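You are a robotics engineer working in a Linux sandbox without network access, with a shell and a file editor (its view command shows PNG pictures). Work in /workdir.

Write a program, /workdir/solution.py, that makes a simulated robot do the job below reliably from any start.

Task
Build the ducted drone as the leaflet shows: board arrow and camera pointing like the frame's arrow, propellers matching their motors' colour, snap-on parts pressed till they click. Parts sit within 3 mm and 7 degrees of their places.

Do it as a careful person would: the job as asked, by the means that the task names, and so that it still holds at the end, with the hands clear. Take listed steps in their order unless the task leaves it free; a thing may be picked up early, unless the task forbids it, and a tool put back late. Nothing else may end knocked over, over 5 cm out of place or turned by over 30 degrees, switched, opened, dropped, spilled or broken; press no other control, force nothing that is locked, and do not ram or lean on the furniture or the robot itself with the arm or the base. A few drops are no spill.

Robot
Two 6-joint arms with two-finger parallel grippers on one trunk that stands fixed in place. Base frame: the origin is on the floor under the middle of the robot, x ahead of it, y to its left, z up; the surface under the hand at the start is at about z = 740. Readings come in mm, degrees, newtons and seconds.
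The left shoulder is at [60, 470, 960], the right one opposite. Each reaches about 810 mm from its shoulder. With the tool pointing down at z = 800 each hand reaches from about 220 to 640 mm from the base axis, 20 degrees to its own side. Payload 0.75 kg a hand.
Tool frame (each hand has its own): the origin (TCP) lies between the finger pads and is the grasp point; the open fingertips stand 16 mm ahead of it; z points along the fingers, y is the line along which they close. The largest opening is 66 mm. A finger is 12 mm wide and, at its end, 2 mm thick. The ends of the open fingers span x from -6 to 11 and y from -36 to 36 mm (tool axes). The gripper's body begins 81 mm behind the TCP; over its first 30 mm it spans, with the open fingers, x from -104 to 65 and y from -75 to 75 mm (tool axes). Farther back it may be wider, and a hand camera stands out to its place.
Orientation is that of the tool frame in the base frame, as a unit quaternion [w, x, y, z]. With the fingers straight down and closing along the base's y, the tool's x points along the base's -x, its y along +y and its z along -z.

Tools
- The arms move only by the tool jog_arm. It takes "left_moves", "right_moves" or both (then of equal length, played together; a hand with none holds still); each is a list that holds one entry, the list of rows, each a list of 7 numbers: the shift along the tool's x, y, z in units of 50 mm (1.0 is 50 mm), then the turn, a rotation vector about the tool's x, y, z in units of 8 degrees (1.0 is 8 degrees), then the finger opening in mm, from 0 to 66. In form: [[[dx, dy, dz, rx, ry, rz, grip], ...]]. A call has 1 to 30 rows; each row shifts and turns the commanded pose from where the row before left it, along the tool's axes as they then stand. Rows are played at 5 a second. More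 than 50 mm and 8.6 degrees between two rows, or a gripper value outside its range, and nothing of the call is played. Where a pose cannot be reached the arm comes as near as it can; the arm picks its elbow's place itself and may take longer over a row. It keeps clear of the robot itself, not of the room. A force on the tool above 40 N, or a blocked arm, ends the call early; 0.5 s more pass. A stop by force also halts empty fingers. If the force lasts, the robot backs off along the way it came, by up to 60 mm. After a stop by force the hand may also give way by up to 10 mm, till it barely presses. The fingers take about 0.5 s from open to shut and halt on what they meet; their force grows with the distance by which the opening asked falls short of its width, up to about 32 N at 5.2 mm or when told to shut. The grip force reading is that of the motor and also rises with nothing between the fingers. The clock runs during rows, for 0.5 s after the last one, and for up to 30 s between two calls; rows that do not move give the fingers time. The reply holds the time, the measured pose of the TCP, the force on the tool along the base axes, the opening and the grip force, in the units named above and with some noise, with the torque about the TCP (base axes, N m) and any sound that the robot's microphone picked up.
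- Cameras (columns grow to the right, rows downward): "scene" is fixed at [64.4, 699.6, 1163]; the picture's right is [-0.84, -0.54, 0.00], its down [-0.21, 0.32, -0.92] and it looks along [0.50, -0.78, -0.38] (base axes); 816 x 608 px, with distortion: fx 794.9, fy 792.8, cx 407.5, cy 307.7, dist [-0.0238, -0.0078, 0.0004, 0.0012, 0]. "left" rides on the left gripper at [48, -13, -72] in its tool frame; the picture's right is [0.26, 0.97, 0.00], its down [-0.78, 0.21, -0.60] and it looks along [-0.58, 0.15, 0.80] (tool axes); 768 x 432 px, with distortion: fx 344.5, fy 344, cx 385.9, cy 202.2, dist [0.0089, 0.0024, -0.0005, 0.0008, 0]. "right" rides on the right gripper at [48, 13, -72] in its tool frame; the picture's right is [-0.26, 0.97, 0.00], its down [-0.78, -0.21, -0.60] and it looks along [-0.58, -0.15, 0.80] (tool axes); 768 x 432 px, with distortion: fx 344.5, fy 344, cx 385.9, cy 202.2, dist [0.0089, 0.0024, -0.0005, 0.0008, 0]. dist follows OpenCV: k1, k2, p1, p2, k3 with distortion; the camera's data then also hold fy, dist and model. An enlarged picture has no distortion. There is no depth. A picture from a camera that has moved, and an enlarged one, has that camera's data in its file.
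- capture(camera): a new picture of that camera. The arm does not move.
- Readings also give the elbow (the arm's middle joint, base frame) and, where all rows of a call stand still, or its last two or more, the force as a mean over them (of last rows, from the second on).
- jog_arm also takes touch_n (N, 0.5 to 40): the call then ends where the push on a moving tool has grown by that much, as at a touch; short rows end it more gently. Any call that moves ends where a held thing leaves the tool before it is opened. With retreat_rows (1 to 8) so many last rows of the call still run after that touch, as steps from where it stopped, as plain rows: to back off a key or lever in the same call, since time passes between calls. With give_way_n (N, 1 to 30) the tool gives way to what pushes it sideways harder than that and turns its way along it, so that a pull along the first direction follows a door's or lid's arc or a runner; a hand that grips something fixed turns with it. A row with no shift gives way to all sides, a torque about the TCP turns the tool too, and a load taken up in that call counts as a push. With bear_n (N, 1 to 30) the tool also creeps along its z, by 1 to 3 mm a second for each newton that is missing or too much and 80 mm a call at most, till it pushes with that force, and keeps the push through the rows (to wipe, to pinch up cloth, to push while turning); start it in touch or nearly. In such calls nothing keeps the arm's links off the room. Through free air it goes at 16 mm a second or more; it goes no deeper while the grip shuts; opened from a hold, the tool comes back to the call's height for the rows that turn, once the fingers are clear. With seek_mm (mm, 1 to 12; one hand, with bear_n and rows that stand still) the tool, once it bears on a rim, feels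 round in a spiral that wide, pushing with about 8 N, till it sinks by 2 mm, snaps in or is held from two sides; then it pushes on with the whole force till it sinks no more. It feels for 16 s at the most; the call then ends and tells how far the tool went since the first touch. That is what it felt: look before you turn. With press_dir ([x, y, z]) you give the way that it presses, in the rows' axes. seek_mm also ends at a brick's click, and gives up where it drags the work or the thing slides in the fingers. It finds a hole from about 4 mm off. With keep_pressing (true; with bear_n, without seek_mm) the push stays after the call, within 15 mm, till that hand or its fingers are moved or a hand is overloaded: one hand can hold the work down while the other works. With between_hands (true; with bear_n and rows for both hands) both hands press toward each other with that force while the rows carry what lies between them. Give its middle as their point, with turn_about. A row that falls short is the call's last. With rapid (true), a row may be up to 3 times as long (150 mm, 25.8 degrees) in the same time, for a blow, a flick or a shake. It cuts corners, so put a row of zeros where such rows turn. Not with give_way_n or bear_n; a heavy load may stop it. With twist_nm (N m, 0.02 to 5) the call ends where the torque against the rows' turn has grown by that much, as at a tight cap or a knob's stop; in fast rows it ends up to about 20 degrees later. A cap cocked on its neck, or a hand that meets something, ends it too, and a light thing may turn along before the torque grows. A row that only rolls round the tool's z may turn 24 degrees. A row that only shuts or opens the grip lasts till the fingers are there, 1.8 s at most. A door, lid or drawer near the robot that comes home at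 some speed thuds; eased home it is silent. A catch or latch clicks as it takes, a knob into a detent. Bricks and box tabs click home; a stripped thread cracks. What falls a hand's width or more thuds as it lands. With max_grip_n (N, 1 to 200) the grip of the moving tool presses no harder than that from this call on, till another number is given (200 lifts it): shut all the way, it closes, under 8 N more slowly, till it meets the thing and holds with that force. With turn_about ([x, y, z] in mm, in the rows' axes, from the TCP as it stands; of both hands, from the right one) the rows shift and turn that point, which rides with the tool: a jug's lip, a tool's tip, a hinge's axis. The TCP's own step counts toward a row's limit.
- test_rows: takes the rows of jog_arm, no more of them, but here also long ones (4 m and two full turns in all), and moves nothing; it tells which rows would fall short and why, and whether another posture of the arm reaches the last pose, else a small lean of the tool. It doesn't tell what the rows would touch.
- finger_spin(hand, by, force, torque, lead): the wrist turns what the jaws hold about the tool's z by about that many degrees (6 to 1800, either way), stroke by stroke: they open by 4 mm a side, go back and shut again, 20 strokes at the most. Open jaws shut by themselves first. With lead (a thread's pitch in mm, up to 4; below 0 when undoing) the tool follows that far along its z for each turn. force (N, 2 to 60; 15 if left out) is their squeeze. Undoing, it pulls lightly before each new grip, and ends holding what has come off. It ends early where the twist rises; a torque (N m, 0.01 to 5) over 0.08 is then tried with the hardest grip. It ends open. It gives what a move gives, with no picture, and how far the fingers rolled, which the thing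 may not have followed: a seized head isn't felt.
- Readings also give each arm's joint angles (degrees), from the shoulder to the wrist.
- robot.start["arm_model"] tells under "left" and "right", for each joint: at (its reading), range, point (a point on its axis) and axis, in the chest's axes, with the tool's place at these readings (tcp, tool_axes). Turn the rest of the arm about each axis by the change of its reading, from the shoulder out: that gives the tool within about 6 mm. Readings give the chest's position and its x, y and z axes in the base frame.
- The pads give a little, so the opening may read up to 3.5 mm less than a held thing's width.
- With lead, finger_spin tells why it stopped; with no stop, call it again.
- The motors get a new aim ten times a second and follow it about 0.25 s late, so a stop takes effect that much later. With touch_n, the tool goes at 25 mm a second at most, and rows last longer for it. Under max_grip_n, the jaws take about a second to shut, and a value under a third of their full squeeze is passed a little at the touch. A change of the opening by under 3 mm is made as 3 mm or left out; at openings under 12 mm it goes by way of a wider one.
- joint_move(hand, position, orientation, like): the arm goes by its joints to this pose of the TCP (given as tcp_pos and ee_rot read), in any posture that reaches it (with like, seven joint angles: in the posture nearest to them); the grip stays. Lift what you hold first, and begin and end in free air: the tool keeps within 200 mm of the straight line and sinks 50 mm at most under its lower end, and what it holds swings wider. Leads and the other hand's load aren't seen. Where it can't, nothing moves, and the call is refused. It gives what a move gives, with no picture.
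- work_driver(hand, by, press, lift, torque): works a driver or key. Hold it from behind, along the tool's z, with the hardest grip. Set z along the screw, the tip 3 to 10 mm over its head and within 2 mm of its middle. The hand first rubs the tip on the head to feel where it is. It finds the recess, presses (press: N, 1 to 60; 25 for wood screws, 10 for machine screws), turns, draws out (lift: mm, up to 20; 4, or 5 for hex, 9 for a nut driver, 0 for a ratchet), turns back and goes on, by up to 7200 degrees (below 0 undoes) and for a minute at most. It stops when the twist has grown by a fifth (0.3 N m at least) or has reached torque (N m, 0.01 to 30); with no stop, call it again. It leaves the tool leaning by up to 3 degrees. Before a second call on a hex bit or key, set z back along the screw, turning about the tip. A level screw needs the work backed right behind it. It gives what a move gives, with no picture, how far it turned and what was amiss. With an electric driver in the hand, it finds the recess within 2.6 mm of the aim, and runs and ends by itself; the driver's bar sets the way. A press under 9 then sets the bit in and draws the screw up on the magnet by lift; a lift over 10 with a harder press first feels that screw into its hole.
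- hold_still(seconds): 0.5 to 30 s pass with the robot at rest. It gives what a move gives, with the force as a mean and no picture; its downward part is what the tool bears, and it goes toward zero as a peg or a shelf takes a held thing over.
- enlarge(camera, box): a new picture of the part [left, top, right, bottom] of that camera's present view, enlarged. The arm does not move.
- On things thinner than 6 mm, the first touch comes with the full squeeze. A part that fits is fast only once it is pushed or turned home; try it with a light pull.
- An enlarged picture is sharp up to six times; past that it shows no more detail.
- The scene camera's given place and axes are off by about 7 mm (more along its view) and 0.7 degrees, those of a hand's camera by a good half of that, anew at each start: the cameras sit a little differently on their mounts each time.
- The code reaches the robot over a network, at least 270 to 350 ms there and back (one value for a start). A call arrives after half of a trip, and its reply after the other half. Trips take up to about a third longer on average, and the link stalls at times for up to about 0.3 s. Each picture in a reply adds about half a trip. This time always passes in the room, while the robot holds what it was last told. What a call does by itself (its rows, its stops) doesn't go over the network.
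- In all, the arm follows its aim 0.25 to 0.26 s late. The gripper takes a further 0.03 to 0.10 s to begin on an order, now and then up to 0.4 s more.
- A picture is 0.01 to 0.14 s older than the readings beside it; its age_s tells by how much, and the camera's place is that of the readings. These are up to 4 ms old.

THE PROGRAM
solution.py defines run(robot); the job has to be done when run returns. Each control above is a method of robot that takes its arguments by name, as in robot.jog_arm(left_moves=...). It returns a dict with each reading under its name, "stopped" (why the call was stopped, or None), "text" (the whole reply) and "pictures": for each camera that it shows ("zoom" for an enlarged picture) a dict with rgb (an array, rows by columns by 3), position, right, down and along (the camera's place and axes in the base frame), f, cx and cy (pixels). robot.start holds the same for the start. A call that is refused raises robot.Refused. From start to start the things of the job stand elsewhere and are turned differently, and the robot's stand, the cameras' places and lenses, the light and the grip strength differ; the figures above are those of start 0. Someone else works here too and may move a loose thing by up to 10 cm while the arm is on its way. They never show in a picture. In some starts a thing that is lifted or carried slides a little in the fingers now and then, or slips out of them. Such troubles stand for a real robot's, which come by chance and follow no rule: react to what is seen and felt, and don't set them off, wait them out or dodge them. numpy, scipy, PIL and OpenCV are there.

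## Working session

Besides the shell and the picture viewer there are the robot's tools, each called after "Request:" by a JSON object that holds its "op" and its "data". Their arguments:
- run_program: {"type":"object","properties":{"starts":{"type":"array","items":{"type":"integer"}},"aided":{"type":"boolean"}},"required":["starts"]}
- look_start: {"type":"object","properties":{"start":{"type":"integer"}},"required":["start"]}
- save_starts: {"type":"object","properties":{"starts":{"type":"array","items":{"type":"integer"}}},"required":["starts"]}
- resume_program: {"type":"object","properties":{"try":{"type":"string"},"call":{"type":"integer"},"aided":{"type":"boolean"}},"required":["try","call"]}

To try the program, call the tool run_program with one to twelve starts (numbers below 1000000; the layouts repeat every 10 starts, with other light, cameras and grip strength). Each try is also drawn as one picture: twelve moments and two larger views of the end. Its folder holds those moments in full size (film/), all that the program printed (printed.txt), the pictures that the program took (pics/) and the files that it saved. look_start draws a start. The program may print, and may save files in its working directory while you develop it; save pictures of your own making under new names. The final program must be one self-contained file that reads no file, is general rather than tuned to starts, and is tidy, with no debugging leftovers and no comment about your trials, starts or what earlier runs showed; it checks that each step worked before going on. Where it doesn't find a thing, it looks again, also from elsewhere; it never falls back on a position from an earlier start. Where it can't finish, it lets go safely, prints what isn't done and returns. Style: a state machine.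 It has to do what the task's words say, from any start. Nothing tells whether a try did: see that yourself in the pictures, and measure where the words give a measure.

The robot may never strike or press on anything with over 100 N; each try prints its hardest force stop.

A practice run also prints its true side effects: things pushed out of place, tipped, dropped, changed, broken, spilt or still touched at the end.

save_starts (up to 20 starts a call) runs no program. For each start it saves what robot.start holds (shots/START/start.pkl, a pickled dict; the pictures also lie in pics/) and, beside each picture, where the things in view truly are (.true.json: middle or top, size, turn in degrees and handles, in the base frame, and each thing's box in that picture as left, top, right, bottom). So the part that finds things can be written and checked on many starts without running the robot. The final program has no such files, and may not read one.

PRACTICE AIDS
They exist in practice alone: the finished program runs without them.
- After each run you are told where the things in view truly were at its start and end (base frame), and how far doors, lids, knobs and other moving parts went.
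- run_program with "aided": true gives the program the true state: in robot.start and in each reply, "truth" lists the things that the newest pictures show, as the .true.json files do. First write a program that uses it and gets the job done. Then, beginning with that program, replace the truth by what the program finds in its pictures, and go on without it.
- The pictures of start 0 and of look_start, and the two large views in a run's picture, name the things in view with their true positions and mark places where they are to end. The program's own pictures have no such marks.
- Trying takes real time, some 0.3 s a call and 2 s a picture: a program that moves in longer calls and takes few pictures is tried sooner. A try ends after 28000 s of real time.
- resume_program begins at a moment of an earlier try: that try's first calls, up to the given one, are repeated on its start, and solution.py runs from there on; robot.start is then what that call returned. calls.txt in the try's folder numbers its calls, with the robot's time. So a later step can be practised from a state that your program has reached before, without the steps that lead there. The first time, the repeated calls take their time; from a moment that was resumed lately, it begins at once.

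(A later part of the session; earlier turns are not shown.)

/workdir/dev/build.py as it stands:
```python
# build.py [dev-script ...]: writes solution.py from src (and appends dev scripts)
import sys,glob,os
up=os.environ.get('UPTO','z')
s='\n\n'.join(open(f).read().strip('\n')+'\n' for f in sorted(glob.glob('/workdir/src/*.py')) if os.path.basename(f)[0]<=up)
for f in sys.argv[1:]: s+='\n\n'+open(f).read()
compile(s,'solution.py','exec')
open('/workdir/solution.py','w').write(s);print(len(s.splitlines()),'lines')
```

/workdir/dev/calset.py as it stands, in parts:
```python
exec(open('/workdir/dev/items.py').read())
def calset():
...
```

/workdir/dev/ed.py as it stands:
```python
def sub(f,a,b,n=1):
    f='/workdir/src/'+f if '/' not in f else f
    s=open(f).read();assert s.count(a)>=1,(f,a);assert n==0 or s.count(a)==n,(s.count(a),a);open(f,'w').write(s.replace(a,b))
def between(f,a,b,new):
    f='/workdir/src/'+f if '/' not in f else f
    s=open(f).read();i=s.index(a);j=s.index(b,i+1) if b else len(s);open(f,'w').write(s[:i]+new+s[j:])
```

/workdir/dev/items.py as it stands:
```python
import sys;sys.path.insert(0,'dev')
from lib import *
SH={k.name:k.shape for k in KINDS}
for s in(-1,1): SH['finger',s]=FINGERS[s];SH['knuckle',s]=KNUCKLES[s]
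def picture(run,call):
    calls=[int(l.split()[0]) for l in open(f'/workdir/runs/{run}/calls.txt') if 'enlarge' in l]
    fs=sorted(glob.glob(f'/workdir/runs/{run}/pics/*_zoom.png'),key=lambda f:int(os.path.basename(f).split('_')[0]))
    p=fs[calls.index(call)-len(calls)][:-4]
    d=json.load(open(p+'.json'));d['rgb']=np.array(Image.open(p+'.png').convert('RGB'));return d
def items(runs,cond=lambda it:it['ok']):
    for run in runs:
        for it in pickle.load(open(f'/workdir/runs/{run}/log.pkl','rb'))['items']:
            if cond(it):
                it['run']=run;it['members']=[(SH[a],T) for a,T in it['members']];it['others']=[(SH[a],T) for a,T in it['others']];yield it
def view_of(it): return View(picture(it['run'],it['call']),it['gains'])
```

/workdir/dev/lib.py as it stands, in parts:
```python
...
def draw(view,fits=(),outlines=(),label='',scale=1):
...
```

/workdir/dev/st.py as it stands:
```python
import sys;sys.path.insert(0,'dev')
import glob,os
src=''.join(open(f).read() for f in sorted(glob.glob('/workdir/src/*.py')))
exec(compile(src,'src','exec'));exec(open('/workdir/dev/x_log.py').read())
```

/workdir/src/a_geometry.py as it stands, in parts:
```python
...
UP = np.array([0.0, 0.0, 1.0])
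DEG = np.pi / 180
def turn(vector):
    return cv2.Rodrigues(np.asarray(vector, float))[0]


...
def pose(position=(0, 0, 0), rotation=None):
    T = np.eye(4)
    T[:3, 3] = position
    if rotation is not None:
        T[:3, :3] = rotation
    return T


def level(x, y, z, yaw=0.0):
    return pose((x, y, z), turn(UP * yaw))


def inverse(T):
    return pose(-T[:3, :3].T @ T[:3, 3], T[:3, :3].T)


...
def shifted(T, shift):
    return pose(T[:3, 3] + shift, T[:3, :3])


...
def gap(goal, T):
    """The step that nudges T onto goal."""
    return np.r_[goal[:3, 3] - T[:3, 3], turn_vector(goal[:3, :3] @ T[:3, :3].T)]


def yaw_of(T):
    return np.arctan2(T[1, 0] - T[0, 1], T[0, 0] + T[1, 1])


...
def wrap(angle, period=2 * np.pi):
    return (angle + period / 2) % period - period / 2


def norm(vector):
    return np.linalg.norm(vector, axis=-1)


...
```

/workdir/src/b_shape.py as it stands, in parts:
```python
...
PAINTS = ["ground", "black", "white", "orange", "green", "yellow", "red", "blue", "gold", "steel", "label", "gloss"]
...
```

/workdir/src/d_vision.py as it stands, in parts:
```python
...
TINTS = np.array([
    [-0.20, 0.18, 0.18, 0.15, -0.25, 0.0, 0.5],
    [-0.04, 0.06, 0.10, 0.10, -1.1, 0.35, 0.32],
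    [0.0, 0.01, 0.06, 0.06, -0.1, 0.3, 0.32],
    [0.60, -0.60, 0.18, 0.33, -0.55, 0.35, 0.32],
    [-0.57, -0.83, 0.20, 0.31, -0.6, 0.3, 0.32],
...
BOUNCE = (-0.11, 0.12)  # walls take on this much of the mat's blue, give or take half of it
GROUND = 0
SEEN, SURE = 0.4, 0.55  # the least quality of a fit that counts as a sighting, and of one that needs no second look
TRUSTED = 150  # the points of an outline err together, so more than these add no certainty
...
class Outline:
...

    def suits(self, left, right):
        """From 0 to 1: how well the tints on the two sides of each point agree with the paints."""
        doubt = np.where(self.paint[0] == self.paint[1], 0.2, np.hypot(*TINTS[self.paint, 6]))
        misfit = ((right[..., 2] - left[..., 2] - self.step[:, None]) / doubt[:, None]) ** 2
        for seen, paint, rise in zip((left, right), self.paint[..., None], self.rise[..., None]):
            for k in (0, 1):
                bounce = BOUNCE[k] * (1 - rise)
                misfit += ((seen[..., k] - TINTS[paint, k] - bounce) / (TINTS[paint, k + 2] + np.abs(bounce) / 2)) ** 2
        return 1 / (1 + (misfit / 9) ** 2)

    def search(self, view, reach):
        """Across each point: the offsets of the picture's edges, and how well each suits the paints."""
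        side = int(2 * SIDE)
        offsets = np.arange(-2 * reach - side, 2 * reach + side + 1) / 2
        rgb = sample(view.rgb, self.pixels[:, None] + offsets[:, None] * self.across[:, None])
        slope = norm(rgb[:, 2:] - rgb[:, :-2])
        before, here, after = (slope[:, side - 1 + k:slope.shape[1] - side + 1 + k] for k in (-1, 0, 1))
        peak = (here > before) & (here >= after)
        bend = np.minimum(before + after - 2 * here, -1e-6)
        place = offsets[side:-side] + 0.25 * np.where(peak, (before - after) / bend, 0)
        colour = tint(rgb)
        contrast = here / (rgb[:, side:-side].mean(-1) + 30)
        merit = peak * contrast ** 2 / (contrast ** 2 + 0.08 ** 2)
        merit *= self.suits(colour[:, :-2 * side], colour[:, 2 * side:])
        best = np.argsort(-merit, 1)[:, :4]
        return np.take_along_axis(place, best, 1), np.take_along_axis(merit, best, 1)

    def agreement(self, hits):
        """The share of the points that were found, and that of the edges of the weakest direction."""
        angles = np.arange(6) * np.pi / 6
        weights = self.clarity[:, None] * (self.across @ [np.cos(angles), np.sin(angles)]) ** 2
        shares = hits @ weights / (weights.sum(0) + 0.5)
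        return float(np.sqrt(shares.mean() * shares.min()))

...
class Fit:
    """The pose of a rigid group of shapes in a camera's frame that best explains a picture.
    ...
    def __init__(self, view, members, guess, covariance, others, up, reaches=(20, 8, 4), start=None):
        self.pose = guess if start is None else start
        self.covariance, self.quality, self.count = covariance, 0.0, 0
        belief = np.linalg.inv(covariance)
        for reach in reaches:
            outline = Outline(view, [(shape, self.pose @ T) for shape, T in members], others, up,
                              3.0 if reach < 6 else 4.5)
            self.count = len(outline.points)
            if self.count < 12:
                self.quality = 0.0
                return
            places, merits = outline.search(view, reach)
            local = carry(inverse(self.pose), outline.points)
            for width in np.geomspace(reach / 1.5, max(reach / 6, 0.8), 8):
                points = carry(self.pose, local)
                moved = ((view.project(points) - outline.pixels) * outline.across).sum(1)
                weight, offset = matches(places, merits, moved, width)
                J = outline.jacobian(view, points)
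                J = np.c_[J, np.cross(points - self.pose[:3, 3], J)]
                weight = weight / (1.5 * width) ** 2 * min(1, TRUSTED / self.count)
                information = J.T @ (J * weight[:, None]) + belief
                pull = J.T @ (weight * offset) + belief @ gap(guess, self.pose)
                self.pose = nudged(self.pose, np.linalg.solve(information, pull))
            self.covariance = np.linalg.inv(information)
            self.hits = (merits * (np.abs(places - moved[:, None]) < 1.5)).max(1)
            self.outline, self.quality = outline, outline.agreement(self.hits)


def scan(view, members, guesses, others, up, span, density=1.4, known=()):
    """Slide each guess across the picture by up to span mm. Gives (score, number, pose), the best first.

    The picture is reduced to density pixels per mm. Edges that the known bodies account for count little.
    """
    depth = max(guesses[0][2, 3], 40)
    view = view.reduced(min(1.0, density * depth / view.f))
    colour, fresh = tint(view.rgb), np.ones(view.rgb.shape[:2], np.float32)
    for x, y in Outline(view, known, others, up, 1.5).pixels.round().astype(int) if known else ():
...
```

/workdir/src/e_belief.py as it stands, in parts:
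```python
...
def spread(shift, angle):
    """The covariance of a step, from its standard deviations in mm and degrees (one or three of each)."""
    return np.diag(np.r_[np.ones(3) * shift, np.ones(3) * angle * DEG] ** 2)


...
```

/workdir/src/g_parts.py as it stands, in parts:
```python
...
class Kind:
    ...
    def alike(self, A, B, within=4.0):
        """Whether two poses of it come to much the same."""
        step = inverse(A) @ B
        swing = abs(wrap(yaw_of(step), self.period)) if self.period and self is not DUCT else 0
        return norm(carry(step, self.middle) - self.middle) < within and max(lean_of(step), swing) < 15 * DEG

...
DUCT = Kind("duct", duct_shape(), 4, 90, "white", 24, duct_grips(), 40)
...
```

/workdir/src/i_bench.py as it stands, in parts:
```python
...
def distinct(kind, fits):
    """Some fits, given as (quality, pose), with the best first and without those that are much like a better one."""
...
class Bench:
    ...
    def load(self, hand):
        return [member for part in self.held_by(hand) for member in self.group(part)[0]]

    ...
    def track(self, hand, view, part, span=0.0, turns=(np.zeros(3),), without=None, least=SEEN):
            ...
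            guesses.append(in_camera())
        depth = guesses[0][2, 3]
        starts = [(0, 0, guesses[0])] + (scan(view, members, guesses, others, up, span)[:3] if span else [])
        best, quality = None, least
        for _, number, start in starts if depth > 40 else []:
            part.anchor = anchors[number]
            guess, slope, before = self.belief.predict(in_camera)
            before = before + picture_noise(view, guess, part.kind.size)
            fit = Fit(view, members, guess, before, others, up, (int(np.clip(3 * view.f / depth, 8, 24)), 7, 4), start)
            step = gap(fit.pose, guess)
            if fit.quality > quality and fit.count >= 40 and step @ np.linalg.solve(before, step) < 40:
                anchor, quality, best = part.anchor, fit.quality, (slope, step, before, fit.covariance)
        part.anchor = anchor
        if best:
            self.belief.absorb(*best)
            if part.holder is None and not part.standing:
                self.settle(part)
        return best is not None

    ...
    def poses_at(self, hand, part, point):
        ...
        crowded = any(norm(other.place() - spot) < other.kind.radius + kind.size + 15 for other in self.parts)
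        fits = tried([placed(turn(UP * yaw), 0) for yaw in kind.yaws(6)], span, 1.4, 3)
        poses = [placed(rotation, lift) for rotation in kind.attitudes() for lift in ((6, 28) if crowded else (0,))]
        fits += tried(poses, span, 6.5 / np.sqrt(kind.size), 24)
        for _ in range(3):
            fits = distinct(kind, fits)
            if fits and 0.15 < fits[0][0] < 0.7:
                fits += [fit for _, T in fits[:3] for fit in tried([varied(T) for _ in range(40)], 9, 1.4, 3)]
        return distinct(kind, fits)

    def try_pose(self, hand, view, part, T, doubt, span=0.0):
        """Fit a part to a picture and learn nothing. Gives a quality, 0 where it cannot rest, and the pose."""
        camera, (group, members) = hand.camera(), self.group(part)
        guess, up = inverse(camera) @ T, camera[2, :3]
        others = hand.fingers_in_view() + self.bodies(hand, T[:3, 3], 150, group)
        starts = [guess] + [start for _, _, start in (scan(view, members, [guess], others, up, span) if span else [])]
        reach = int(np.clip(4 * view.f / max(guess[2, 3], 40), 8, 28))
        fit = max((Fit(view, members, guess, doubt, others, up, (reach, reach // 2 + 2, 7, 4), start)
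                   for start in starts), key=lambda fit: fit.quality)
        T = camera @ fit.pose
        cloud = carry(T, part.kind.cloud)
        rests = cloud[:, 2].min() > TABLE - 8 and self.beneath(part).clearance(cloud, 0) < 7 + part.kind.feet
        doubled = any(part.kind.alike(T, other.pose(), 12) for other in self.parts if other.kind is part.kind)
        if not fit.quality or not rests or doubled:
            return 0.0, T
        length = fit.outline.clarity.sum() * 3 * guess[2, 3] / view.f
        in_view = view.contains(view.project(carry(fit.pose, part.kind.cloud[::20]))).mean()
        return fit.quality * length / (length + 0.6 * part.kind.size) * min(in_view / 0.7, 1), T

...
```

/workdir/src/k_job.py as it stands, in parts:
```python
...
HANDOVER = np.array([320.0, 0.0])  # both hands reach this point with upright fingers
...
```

```bash
cd /workdir && python3 - <<'E'
s=open('dev/items.py').read()
s=s.replace("            if cond(it):\n                it['run']=run;","            it['run']=run\n            if cond(it):\n                ")
open('dev/items.py','w').write(s)
E
time (python3 /tmp/q4.py 0 > /tmp/o0 2>&1 & python3 /tmp/q4.py 1 > /tmp/o1 2>&1; wait); cat /tmp/o0 /tmp/o1
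```

```text
025_start22 108 [0.64 0.24 0.   0.64 1.   0.63 1.  ]
025_start22 109 [0.62 0.22 0.   0.62 1.   0.61 1.  ]
025_start28 98 [0.63 0.31 0.   0.63 1.   0.63 1.  ]
025_start28 112 [0.54 0.25 0.   0.55 1.   0.54 1.  ]
025_start31 94 [0.67 0.35 0.   0.65 1.   0.66 1.  ]
025_start31 106 [0.62 0.35 0.   0.63 1.   0.63 1.  ]
025_start31 108 [0.62 0.44 0.   0.44 0.   0.44 0.  ]
025_start36 101 [0.59 0.23 0.   0.59 1.   0.59 1.  ]
025_start36 117 [0.5  0.25 0.   0.5  1.   0.51 1.  ]
025_start36 117 [0.5  0.35 0.   0.5  1.   0.43 1.  ]
027_start50 108 [0.65 0.28 0.   0.65 1.   0.65 1.  ]
027_start50 108 [0.65 0.3  0.   0.64 1.   0.65 1.  ]
027_start50 109 [0.6  0.26 0.   0.6  1.   0.6  1.  ]
027_start50 110 [0.6  0.37 0.   0.61 1.   0.37 0.  ]
027_start52 103 [0.48 0.31 0.   0.31 0.   0.31 0.  ]
027_start54 84 [0.61 0.31 0.   0.61 1.   0.61 1.  ]
027_start54 84 [0.61 0.3  0.   0.61 1.   0.61 1.  ]
027_start54 85 [0.64 0.28 0.   0.64 1.   0.64 1.  ]
027_start54 86 [0.63 0.21 0.   0.64 1.   0.63 1.  ]
027_start54 110 [0.62 0.27 0.   0.61 1.   0.62 1.  ]
027_start54 111 [0.65 0.28 0.   0.66 1.   0.66 1.  ]
027_start56 97 [0.58 0.4  0.   0.41 0.   0.4  0.  ]
027_start56 98 [0.53 0.21 0.   0.53 1.   0.53 1.  ]
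027_start56 100 [0.54 0.29 0.   0.54 1.   0.54 1.  ]
027_start56 100 [0.54 0.38 0.   0.38 0.   0.38 0.  ]
027_start56 112 [0.56 0.29 0.   0.57 1.   0.56 1.  ]
027_start56 114 [0.56 0.18 0.   0.56 1.   0.56 1.  ]
027_start58 104 [0.61 0.28 0.   0.61 1.   0.61 1.  ]
027_start58 105 [0.61 0.24 0.   0.6  1.   0.61 1.  ]
027_start58 120 [0.57 0.29 0.   0.58 1.   0.58 1.  ]
027_start58 122 [0.58 0.33 0.   0.57 1.   0.33 0.  ]
102 [0.59 0.5  0.7  0.59 0.96 0.58 0.94]
025_start27 82 [0.51 0.22 0.   0.52 1.   0.51 1.  ]
025_start27 82 [0.51 0.39 0.   0.41 0.   0.39 0.  ]
025_start27 109 [0.54 0.22 0.   0.53 1.   0.53 1.  ]
025_start27 110 [0.56 0.28 0.   0.57 1.   0.57 1.  ]
025_start27 111 [0.59 0.37 0.   0.38 0.   0.37 0.  ]
025_start27 111 [0.59 0.38 0.   0.39 0.   0.38 0.  ]
025_start30 99 [0.56 0.31 0.   0.56 1.   0.57 1.  ]
025_start30 114 [0.5  0.26 0.   0.5  1.   0.5  1.  ]
025_start30 116 [0.51 0.18 0.   0.24 0.   0.51 1.  ]
025_start33 91 [0.54 0.24 0.   0.55 1.   0.54 1.  ]
025_start33 92 [0.59 0.44 0.   0.44 0.   0.44 0.  ]
025_start39 96 [0.56 0.27 0.   0.58 1.   0.58 1.  ]
025_start39 110 [0.61 0.25 0.   0.61 1.   0.61 1.  ]
027_start51 98 [0.57 0.31 0.   0.59 1.   0.58 1.  ]
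027_start53 92 [0.56 0.15 0.   0.58 1.   0.58 1.  ]
027_start53 103 [0.56 0.25 0.   0.56 1.   0.56 1.  ]
027_start53 104 [0.6  0.23 0.   0.59 1.   0.59 1.  ]
027_start55 111 [0.59 0.4  0.   0.41 0.   0.4  0.  ]
027_start55 112 [0.51 0.24 0.   0.51 1.   0.51 1.  ]
027_start55 112 [0.51 0.36 0.   0.36 0.   0.36 0.  ]
027_start55 114 [0.49 0.25 0.   0.5  1.   0.5  1.  ]
027_start55 114 [0.49 0.35 0.   0.37 0.   0.35 0.  ]
027_start57 89 [0.59 0.3  0.   0.6  1.   0.59 1.  ]
027_start57 91 [0.57 0.22 0.   0.58 1.   0.57 1.  ]
027_start57 91 [0.57 0.26 0.   0.59 1.   0.58 1.  ]
027_start57 120 [0.6  0.33 0.   0.59 1.   0.59 1.  ]
027_start57 122 [0.61 0.19 0.   0.24 0.   0.62 1.  ]
027_start59 93 [0.61 0.35 0.   0.6  1.   0.35 0.  ]
027_start65 113 [0.57 0.19 0.   0.57 1.   0.57 1.  ]
027_start65 126 [0.64 0.23 0.   0.64 1.   0.63 1.  ]
027_start65 127 [0.58 0.24 0.   0.58 1.   0.57 1.  ]
118 [0.57 0.5  0.74 0.56 0.92 0.56 0.93]
real	1m5.158s
user	1m58.746s
sys	0m2.114s
```

```bash
cd /workdir && cat > /tmp/e.py <<'E'
import sys; sys.path.insert(0,'dev')
from ed import *
sub('src/d_vision.py','''        self.pose = guess if start is None else start
        self.covariance, self.quality, self.count = covariance, 0.0, 0
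''','''        self.task = view, members, guess, covariance, others, up, reaches
        self.pose = guess if start is None else start
        self.covariance, self.quality, self.count = covariance, 0.0, 0
''',1)
sub('src/d_vision.py','''            self.outline, self.quality = outline, outline.agreement(self.hits)
''','''            self.outline, self.quality = outline, outline.agreement(self.hits)

    def improved(self):
        """Faint edges can hold a fit beside its true pose. So a middling one is begun again from round about."""
        if not 0.15 < self.quality < SURE:
            return self
        starts = [shifted(self.pose, turn(UP * angle * DEG) @ (3, 0, 0)) for angle in range(0, 360, 60)]
        starts += [self.pose @ level(0, 0, 0, angle * DEG) for angle in (-22, -11, 11, 22)]
        best = max((Fit(*self.task, start) for start in starts), key=lambda fit: fit.quality)
        return best.improved() if best.quality > self.quality + 0.02 else self
''',1)
sub('src/i_bench.py','''7, 4), start)
            step = gap(fit.pose, guess)
''','''7, 4), start)
            fit = fit.improved() if span and quality < SURE else fit
            step = gap(fit.pose, guess)
''',1)
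sub('src/i_bench.py','''        starts = [guess] + [start for _, _, start in (scan(view, members, [guess], others, up, span) if span else [])]
        reach = int(np.clip(4 * view.f / max(guess[2, 3], 40), 8, 28))
        fit = max((Fit(view, members, guess, doubt, others, up, (reach, reach // 2 + 2, 7, 4), start)
                   for start in starts), key=lambda fit: fit.quality)
''','''        start = (scan(view, members, [guess], others, up, span) if span else []) or [(0, 0, guess)]
        reach = int(np.clip(4 * view.f / max(guess[2, 3], 40), 8, 28))
        fit = Fit(view, members, guess, doubt, others, up, (reach, reach // 2 + 2, 7, 4), start[0][2])
        fit = fit.improved() if span else fit
''',1)
E
python3 /tmp/e.py; python3 dev/conf.py 027 025; cat > /tmp/q4.py <<'E'
import sys,time;sys.path.insert(0,'dev')
from items import *
S=pickle.load(open('/tmp/ducts.pkl','rb'));xy={(i['run'],i['n']):i['xy'] for i in S}
runs=sorted({i['run'] for i in S})[int(sys.argv[1])::2];rng=np.random.default_rng(1);res=[]
for it in items(runs,lambda it:it['kind']=='duct' and it['ok'] and it['where']=='table' and norm(xy[it['run'],it['n']][:2]-HANDOVER)<25):
    v=view_of(it);T=it['pose'];up=it['up'];M,O=it['members'],it['others'];R=T[:3,:3]
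    B=np.kron(np.eye(2),R);cov=B@spread((12,12,1.5),(.5,.5,8))@B.T
    for rep in range(2):
        g=T@level(*rng.uniform(-14,14,2),rng.normal(0,1),rng.uniform(-30,30)*DEG);t0=time.process_time()
        gs=[g@level(0,0,0,a*DEG) for a in(0,-10,10,-20,20,-30,30,-40,40)];re_=(int(np.clip(3*v.f/g[2,3],8,24)),7,4)
        f=None
        for _,n,st in [(0,0,g)]+scan(v,M,gs,O,up,24)[:3]:
            h=Fit(v,M,gs[n],cov,O,up,re_,st)
            if f is None or f.quality<SURE: h=h.improved()
            if f is None or h.quality>f.quality: f=h
        good=lambda f:norm(f.pose[:3,3]-T[:3,3])<1.2 and DUCT.alike(f.pose,T) and abs(wrap(yaw_of(inverse(T)@f.pose),np.pi/2))<2*DEG
        row=[it['q'],f.quality,good(f),time.process_time()-t0]
        res.append(row)
        if not row[2]: print(it['run'],it['n'],np.array(row),flush=True)
res=np.array(res);print(len(res),res.mean(0))
E
time (python3 /tmp/q4.py 0 > /tmp/o0 2>&1 & python3 /tmp/q4.py 1 > /tmp/o1 2>&1; wait); cat /tmp/o0 /tmp/o1
```

```text
02522 558 duct first 0.42 now 0.49/0 [320.  -2. 753.] was 0.49/0 at [320.  -2. 753.] lean 0
02533 548 duct first 0.39 now 0.51/1 [331.  -2. 753.] was 0.51/1 at [331.  -2. 753.] lean 0
02536 459 duct first 0.57 now 0.59/7 [ 347. -144.  757.] was 0.63/7 at [ 347. -144.  758.] lean 7
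02750 423 duct first 0.60 now 0.60/0 [ 331. -164.  762.] was 0.60/0 at [ 331. -164.  762.] lean 0
02754 1207 battery first 0.76 now 0.78/1 [ 498. -338.  750.] was 0.78/1 at [ 498. -338.  749.] lean 0
02755 628 duct first 0.48 now 0.43/1 [318.  -4. 752.] was 0.32/1 rejected
02755 648 duct first 0.36 now 0.00/0 [ 490. -184.  761.] was 0.00/13 rejected
02755 657 duct first 0.42 now 0.15/4 [ 473. -157.  781.] was 0.22/180 rejected
02755 671 duct first 0.31 now 0.05/103 [718. 160. 787.] was 0.05/103 rejected
02755 679 duct first 0.31 now 0.25/129 [668. -77. 781.] was 0.19/134 rejected
02755 706 duct first 0.44 now 0.08/65 [ 368. -129.  783.] was 0.08/64 rejected
02757 135 frame first 0.76 now 0.70/0 [ 539. -125.  758.] was 0.70/0 at [ 539. -125.  757.] lean 0
02757 626 duct first 0.81 now 0.83/5 [ 527. -229.  756.] was 0.83/5 at [ 527. -229.  756.] lean 5
02762 96 duct first 0.65 now 0.56/1 [ 349. -333.  753.] was 0.56/1 at [ 349. -333.  753.] lean 0
102 [0.59 0.6  1.   0.86]
027_start53 92 [0.56 0.15 0.   0.35]
118 [0.57 0.57 0.99 0.84]
real	1m40.961s
user	3m8.778s
sys	0m1.987s
```

```bash
cd /workdir && cat > /tmp/q5.py <<'E'
import sys,re;sys.path.insert(0,'dev')
from items import *
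runs=[os.path.basename(d) for d in sorted(glob.glob('runs/02[567]_*'))][int(sys.argv[1])::2];n=0;ims=[]
for run in runs:
    spans={int(m[1]):float(m[2]) for m in re.finditer(r'\[(\d+) c\d+ [lr] .*? span=([\d.]+)',open(f'runs/{run}/log.txt').read())}
    for it in items([run],lambda it:0.15<it['q']<SURE and spans[it['n']]>0):
        try: v=view_of(it)
        except Exception: continue
        g=it['guess'];f=Fit(v,it['members'],g,it['cov'],it['others'],it['up'],(4,),it['pose']);f.task=f.task[:6]+((int(np.clip(3*v.f/g[2,3],8,24)),7,4),);h=f.improved();n+=1
        if h is not f and h.quality>0.33:
            d=gap(h.pose,it['pose']);print(run,it['n'],it['kind'],it['where'],it['ok'],spans[it['n']],f"{it['q']:.2f}->{h.quality:.2f} moved {norm(d[:3]):.1f} {norm(d[3:])/DEG:.0f}",flush=True)
            if h.quality>SEEN: ims.append(draw(v,[h],label=f"{run} {it['n']} {it['kind']} {it['q']:.2f}->{h.quality:.2f}"))
print(n);pickle.dump(ims,open(f'/tmp/ims{sys.argv[1]}.pkl','wb'))
E
time (python3 /tmp/q5.py 0 > /tmp/o0 2>&1 & python3 /tmp/q5.py 1 > /tmp/o1 2>&1; wait); cat /tmp/o0 /tmp/o1
```

```text
025_start22 99 duct hand False 8.0 0.18->0.36 moved 0.3 12
025_start22 101 duct hand False 8.0 0.18->0.35 moved 2.6 4
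027_start50 21 duct table False 10.0 0.38->0.38 moved 0.2 16
027_start52 189 canopy on True 19.02834683851396 0.48->0.59 moved 0.1 0
027_start62 105 duct table True 45.0 0.50->0.51 moved 0.0 0
99
025_start30 32 duct table True 10.0 0.52->0.65 moved 0.0 15
025_start30 176 battery hand True 8.0 0.43->0.61 moved 3.9 9
026_start43 41 duct hand True 8.0 0.54->0.57 moved 0.1 0
026_start43 93 duct hand True 8.0 0.52->0.55 moved 0.1 0
026_start43 183 orange propeller table False 17.230562495751105 0.30->0.71 moved 2.6 25
027_start55 1 duct table False 10.0 0.37->0.60 moved 7.2 2
027_start55 124 duct table False 45.0 0.31->0.56 moved 3.1 4
027_start57 45 orange propeller table False 28.675340337462004 0.38->0.59 moved 5.0 1
027_start65 1 duct table False 10.0 0.38->0.65 moved 4.9 2
91
real	0m37.328s
user	1m7.708s
sys	0m1.485s
```

```bash
cd /workdir && cat > /tmp/e.py <<'E'
import sys; sys.path.insert(0,'dev')
from ed import *
between('src/d_vision.py','    def suits(self, left, right):','    def search(self','''    def suits(self, left, right):
        """From 0 to 1: how well the tints on the two sides of each point agree with the paints.

        Off the mat, neither the table nor the white paint has any colour.
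        """
        misfit = 0.0
        for seen, paint, rise in zip((left, right), self.paint[..., None], self.rise[..., None]):
            for k in (0, 1):
                bounce = BOUNCE[k] * (1 - rise)
                misfit += ((seen[..., k] - TINTS[paint, k] - bounce) / (TINTS[paint, k + 2] + np.abs(bounce) / 2)) ** 2
        pale = np.isin(self.paint, (GROUND, WHITE)).all(0)
        coloured = (left[pale, :, :2] ** 2 + right[pale, :, :2] ** 2).sum(-1) / TINTS[WHITE, 2] ** 2
        misfit[pale] = np.minimum(misfit[pale], coloured)
        doubt = np.where(self.paint[0] == self.paint[1], 0.2, np.hypot(*TINTS[self.paint, 6]))
        misfit += ((right[..., 2] - left[..., 2] - self.step[:, None]) / doubt[:, None]) ** 2
        return 1 / (1 + (misfit / 9) ** 2)

''')
sub('src/d_vision.py','GROUND = 0\n','GROUND, WHITE = PAINTS.index("ground"), PAINTS.index("white")\n',1)
sub('src/i_bench.py','''        return distinct(kind, fits)

    def try_pose''','''        fits += [self.try_pose(hand, view, part, T, spread(6, 6), 3) for _, T in distinct(kind, fits)[:2]]
        return distinct(kind, fits)

    def try_pose''',1)
E
python3 /tmp/e.py; python3 dev/conf.py 027_start55 025 | cut -c1-120;  (K=0 python3 dev/hunt.py 027_start55:617:0:1 027_start55:623:0 027_start55:637:2:3 > /tmp/o0 2>&1 & K=1 python3 dev/hunt.py 027_start55:643:0:3 025_start22:553 025_start33:543 027_start55:652:2 > /tmp/o1 2>&1; wait); cat /tmp/o0 /tmp/o1
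```

```text
02522 558 duct first 0.42 now 0.55/0 [320.  -2. 753.] was 0.49/0 at [320.  -2. 753.] lean 0
02533 548 duct first 0.39 now 0.55/0 [331.  -2. 754.] was 0.51/1 at [331.  -2. 753.] lean 0
02536 459 duct first 0.57 now 0.69/7 [ 347. -144.  757.] was 0.63/7 at [ 347. -144.  758.] lean 7
02755 628 duct first 0.48 now 0.50/0 [318.  -4. 752.] was 0.32/1 rejected
02755 648 duct first 0.36 now 0.00/0 [ 490. -184.  761.] was 0.00/13 rejected
02755 657 duct first 0.42 now 0.16/5 [ 472. -157.  781.] was 0.22/180 rejected
02755 671 duct first 0.31 now 0.06/103 [717. 160. 787.] was 0.05/103 rejected
02755 679 duct first 0.32 now 0.29/48 [672. -80. 779.] was 0.19/134 rejected
02755 706 duct first 0.41 now 0.10/64 [ 367. -128.  781.] was 0.08/64 rejected
Traceback (most recent call last):
  File "/workdir/dev/hunt.py", line 15, in <module>
    print(a,i,name,' '.join(f'{q:.2f}/{lean_of(T)/DEG:.0f}' for q,T in fits[:4]),carry(fits[0][1],part.kind.middle).round() if fits else '',f'cpu {time.process_time()-t0:.0f}','| was',re.search(r'\d\.\d\d/\d+',line).group(0),line.split('|')[1].split('cpu')[0],flush=True)
                                                                                                                                                                                                                                 ~~~~~~~~~~~~~~~^^^
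IndexError: list index out of range
Traceback (most recent call last):
  File "/workdir/dev/hunt.py", line 15, in <module>
    print(a,i,name,' '.join(f'{q:.2f}/{lean_of(T)/DEG:.0f}' for q,T in fits[:4]),carry(fits[0][1],part.kind.middle).round() if fits else '',f'cpu {time.process_time()-t0:.0f}','| was',re.search(r'\d\.\d\d/\d+',line).group(0),line.split('|')[1].split('cpu')[0],flush=True)
                                                                                                                                                                                                                                 ~~~~~~~~~~~~~~~^^^
IndexError: list index out of range
```

```bash
cd /workdir && sed -i "s/line.split('|')\[1\].split('cpu')\[0\]/line.split(']',1)[1].split('cpu')[0]/" dev/hunt.py; (K=0 python3 dev/hunt.py 027_start55:617:0:1 027_start55:623:0 027_start55:637:2:3 > /tmp/o0 2>&1 & K=1 python3 dev/hunt.py 027_start55:643:0:3 025_start22:553 025_start33:543 027_start55:652:2 > /tmp/o1 2>&1; wait); cat /tmp/o0 /tmp/o1; (python3 /tmp/q4.py 0 > /tmp/o0 2>&1 & python3 /tmp/q4.py 1 > /tmp/o1 2>&1; wait); cat /tmp/o0 /tmp/o1
```

```text
027_start55:617:0:1 0 duct 0.39/1 0.34/4 0.28/11 0.25/18 [318.  -2. 746.] cpu 16 | was 0.32/1  at [318.  -2. 746.] lean 1 
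027_start55:617:0:1 1 duct 0.21/109 0.21/138 0.18/126 0.18/127 [169. -29. 785.] cpu 10 | was 0.19/111  at [174. -33. 791.] lean 111 
027_start55:623:0 0 duct 0.44/3 0.37/1 0.30/7 0.26/28 [318.  -3. 751.] cpu 15 | was 0.37/3  at [317.  -3. 750.] lean 3 
027_start55:637:2:3 2 duct 0.29/78 0.22/73 0.20/73 0.20/73 [ 367. -276.  809.] cpu 19 | was 0.29/78  at [ 371. -265.  794.] lean 78 
027_start55:637:2:3 3 duct 0.26/110 0.26/114 0.25/111 0.18/109 [ 447. -185.  791.] cpu 28 | was 0.23/115  at [ 440. -192.  804.] lean 115 
027_start55:643:0:3 0 duct 0.51/1 0.24/2 0.24/5 0.22/23 [318.  -3. 751.] cpu 13 | was 0.25/3  at [318.  -6. 752.] lean 3 
027_start55:643:0:3 3 duct 0.35/18 0.20/100 0.18/112 0.17/100 [ 492. -184.  760.] cpu 22 | was 0.36/18  at [ 493. -184.  760.] lean 18 
025_start22:553 0 duct 0.61/0 0.45/1 0.36/14 0.25/67 [320.  -2. 753.] cpu 16 | was 0.42/2  at [321.  -0. 747.] lean 2 
025_start33:543 0 duct 0.48/1 0.31/176 0.30/9 0.24/19 [332.  -0. 747.] cpu 18 | was 0.39/1  at [332.  -0. 747.] lean 1 
027_start55:652:2 2 duct 0.49/4 0.42/7 0.38/9 0.34/12 [ 479. -161.  775.] cpu 19 | was 0.39/8  at [ 469. -145.  787.] lean 8 
102 [0.59 0.68 1.   0.76]
118 [0.57 0.65 1.   0.71]
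```

```bash
cd /workdir && python3 dev/build.py dev/x_log.py && awk 'length>120' src/*.py
```

```text
2449 lines
```

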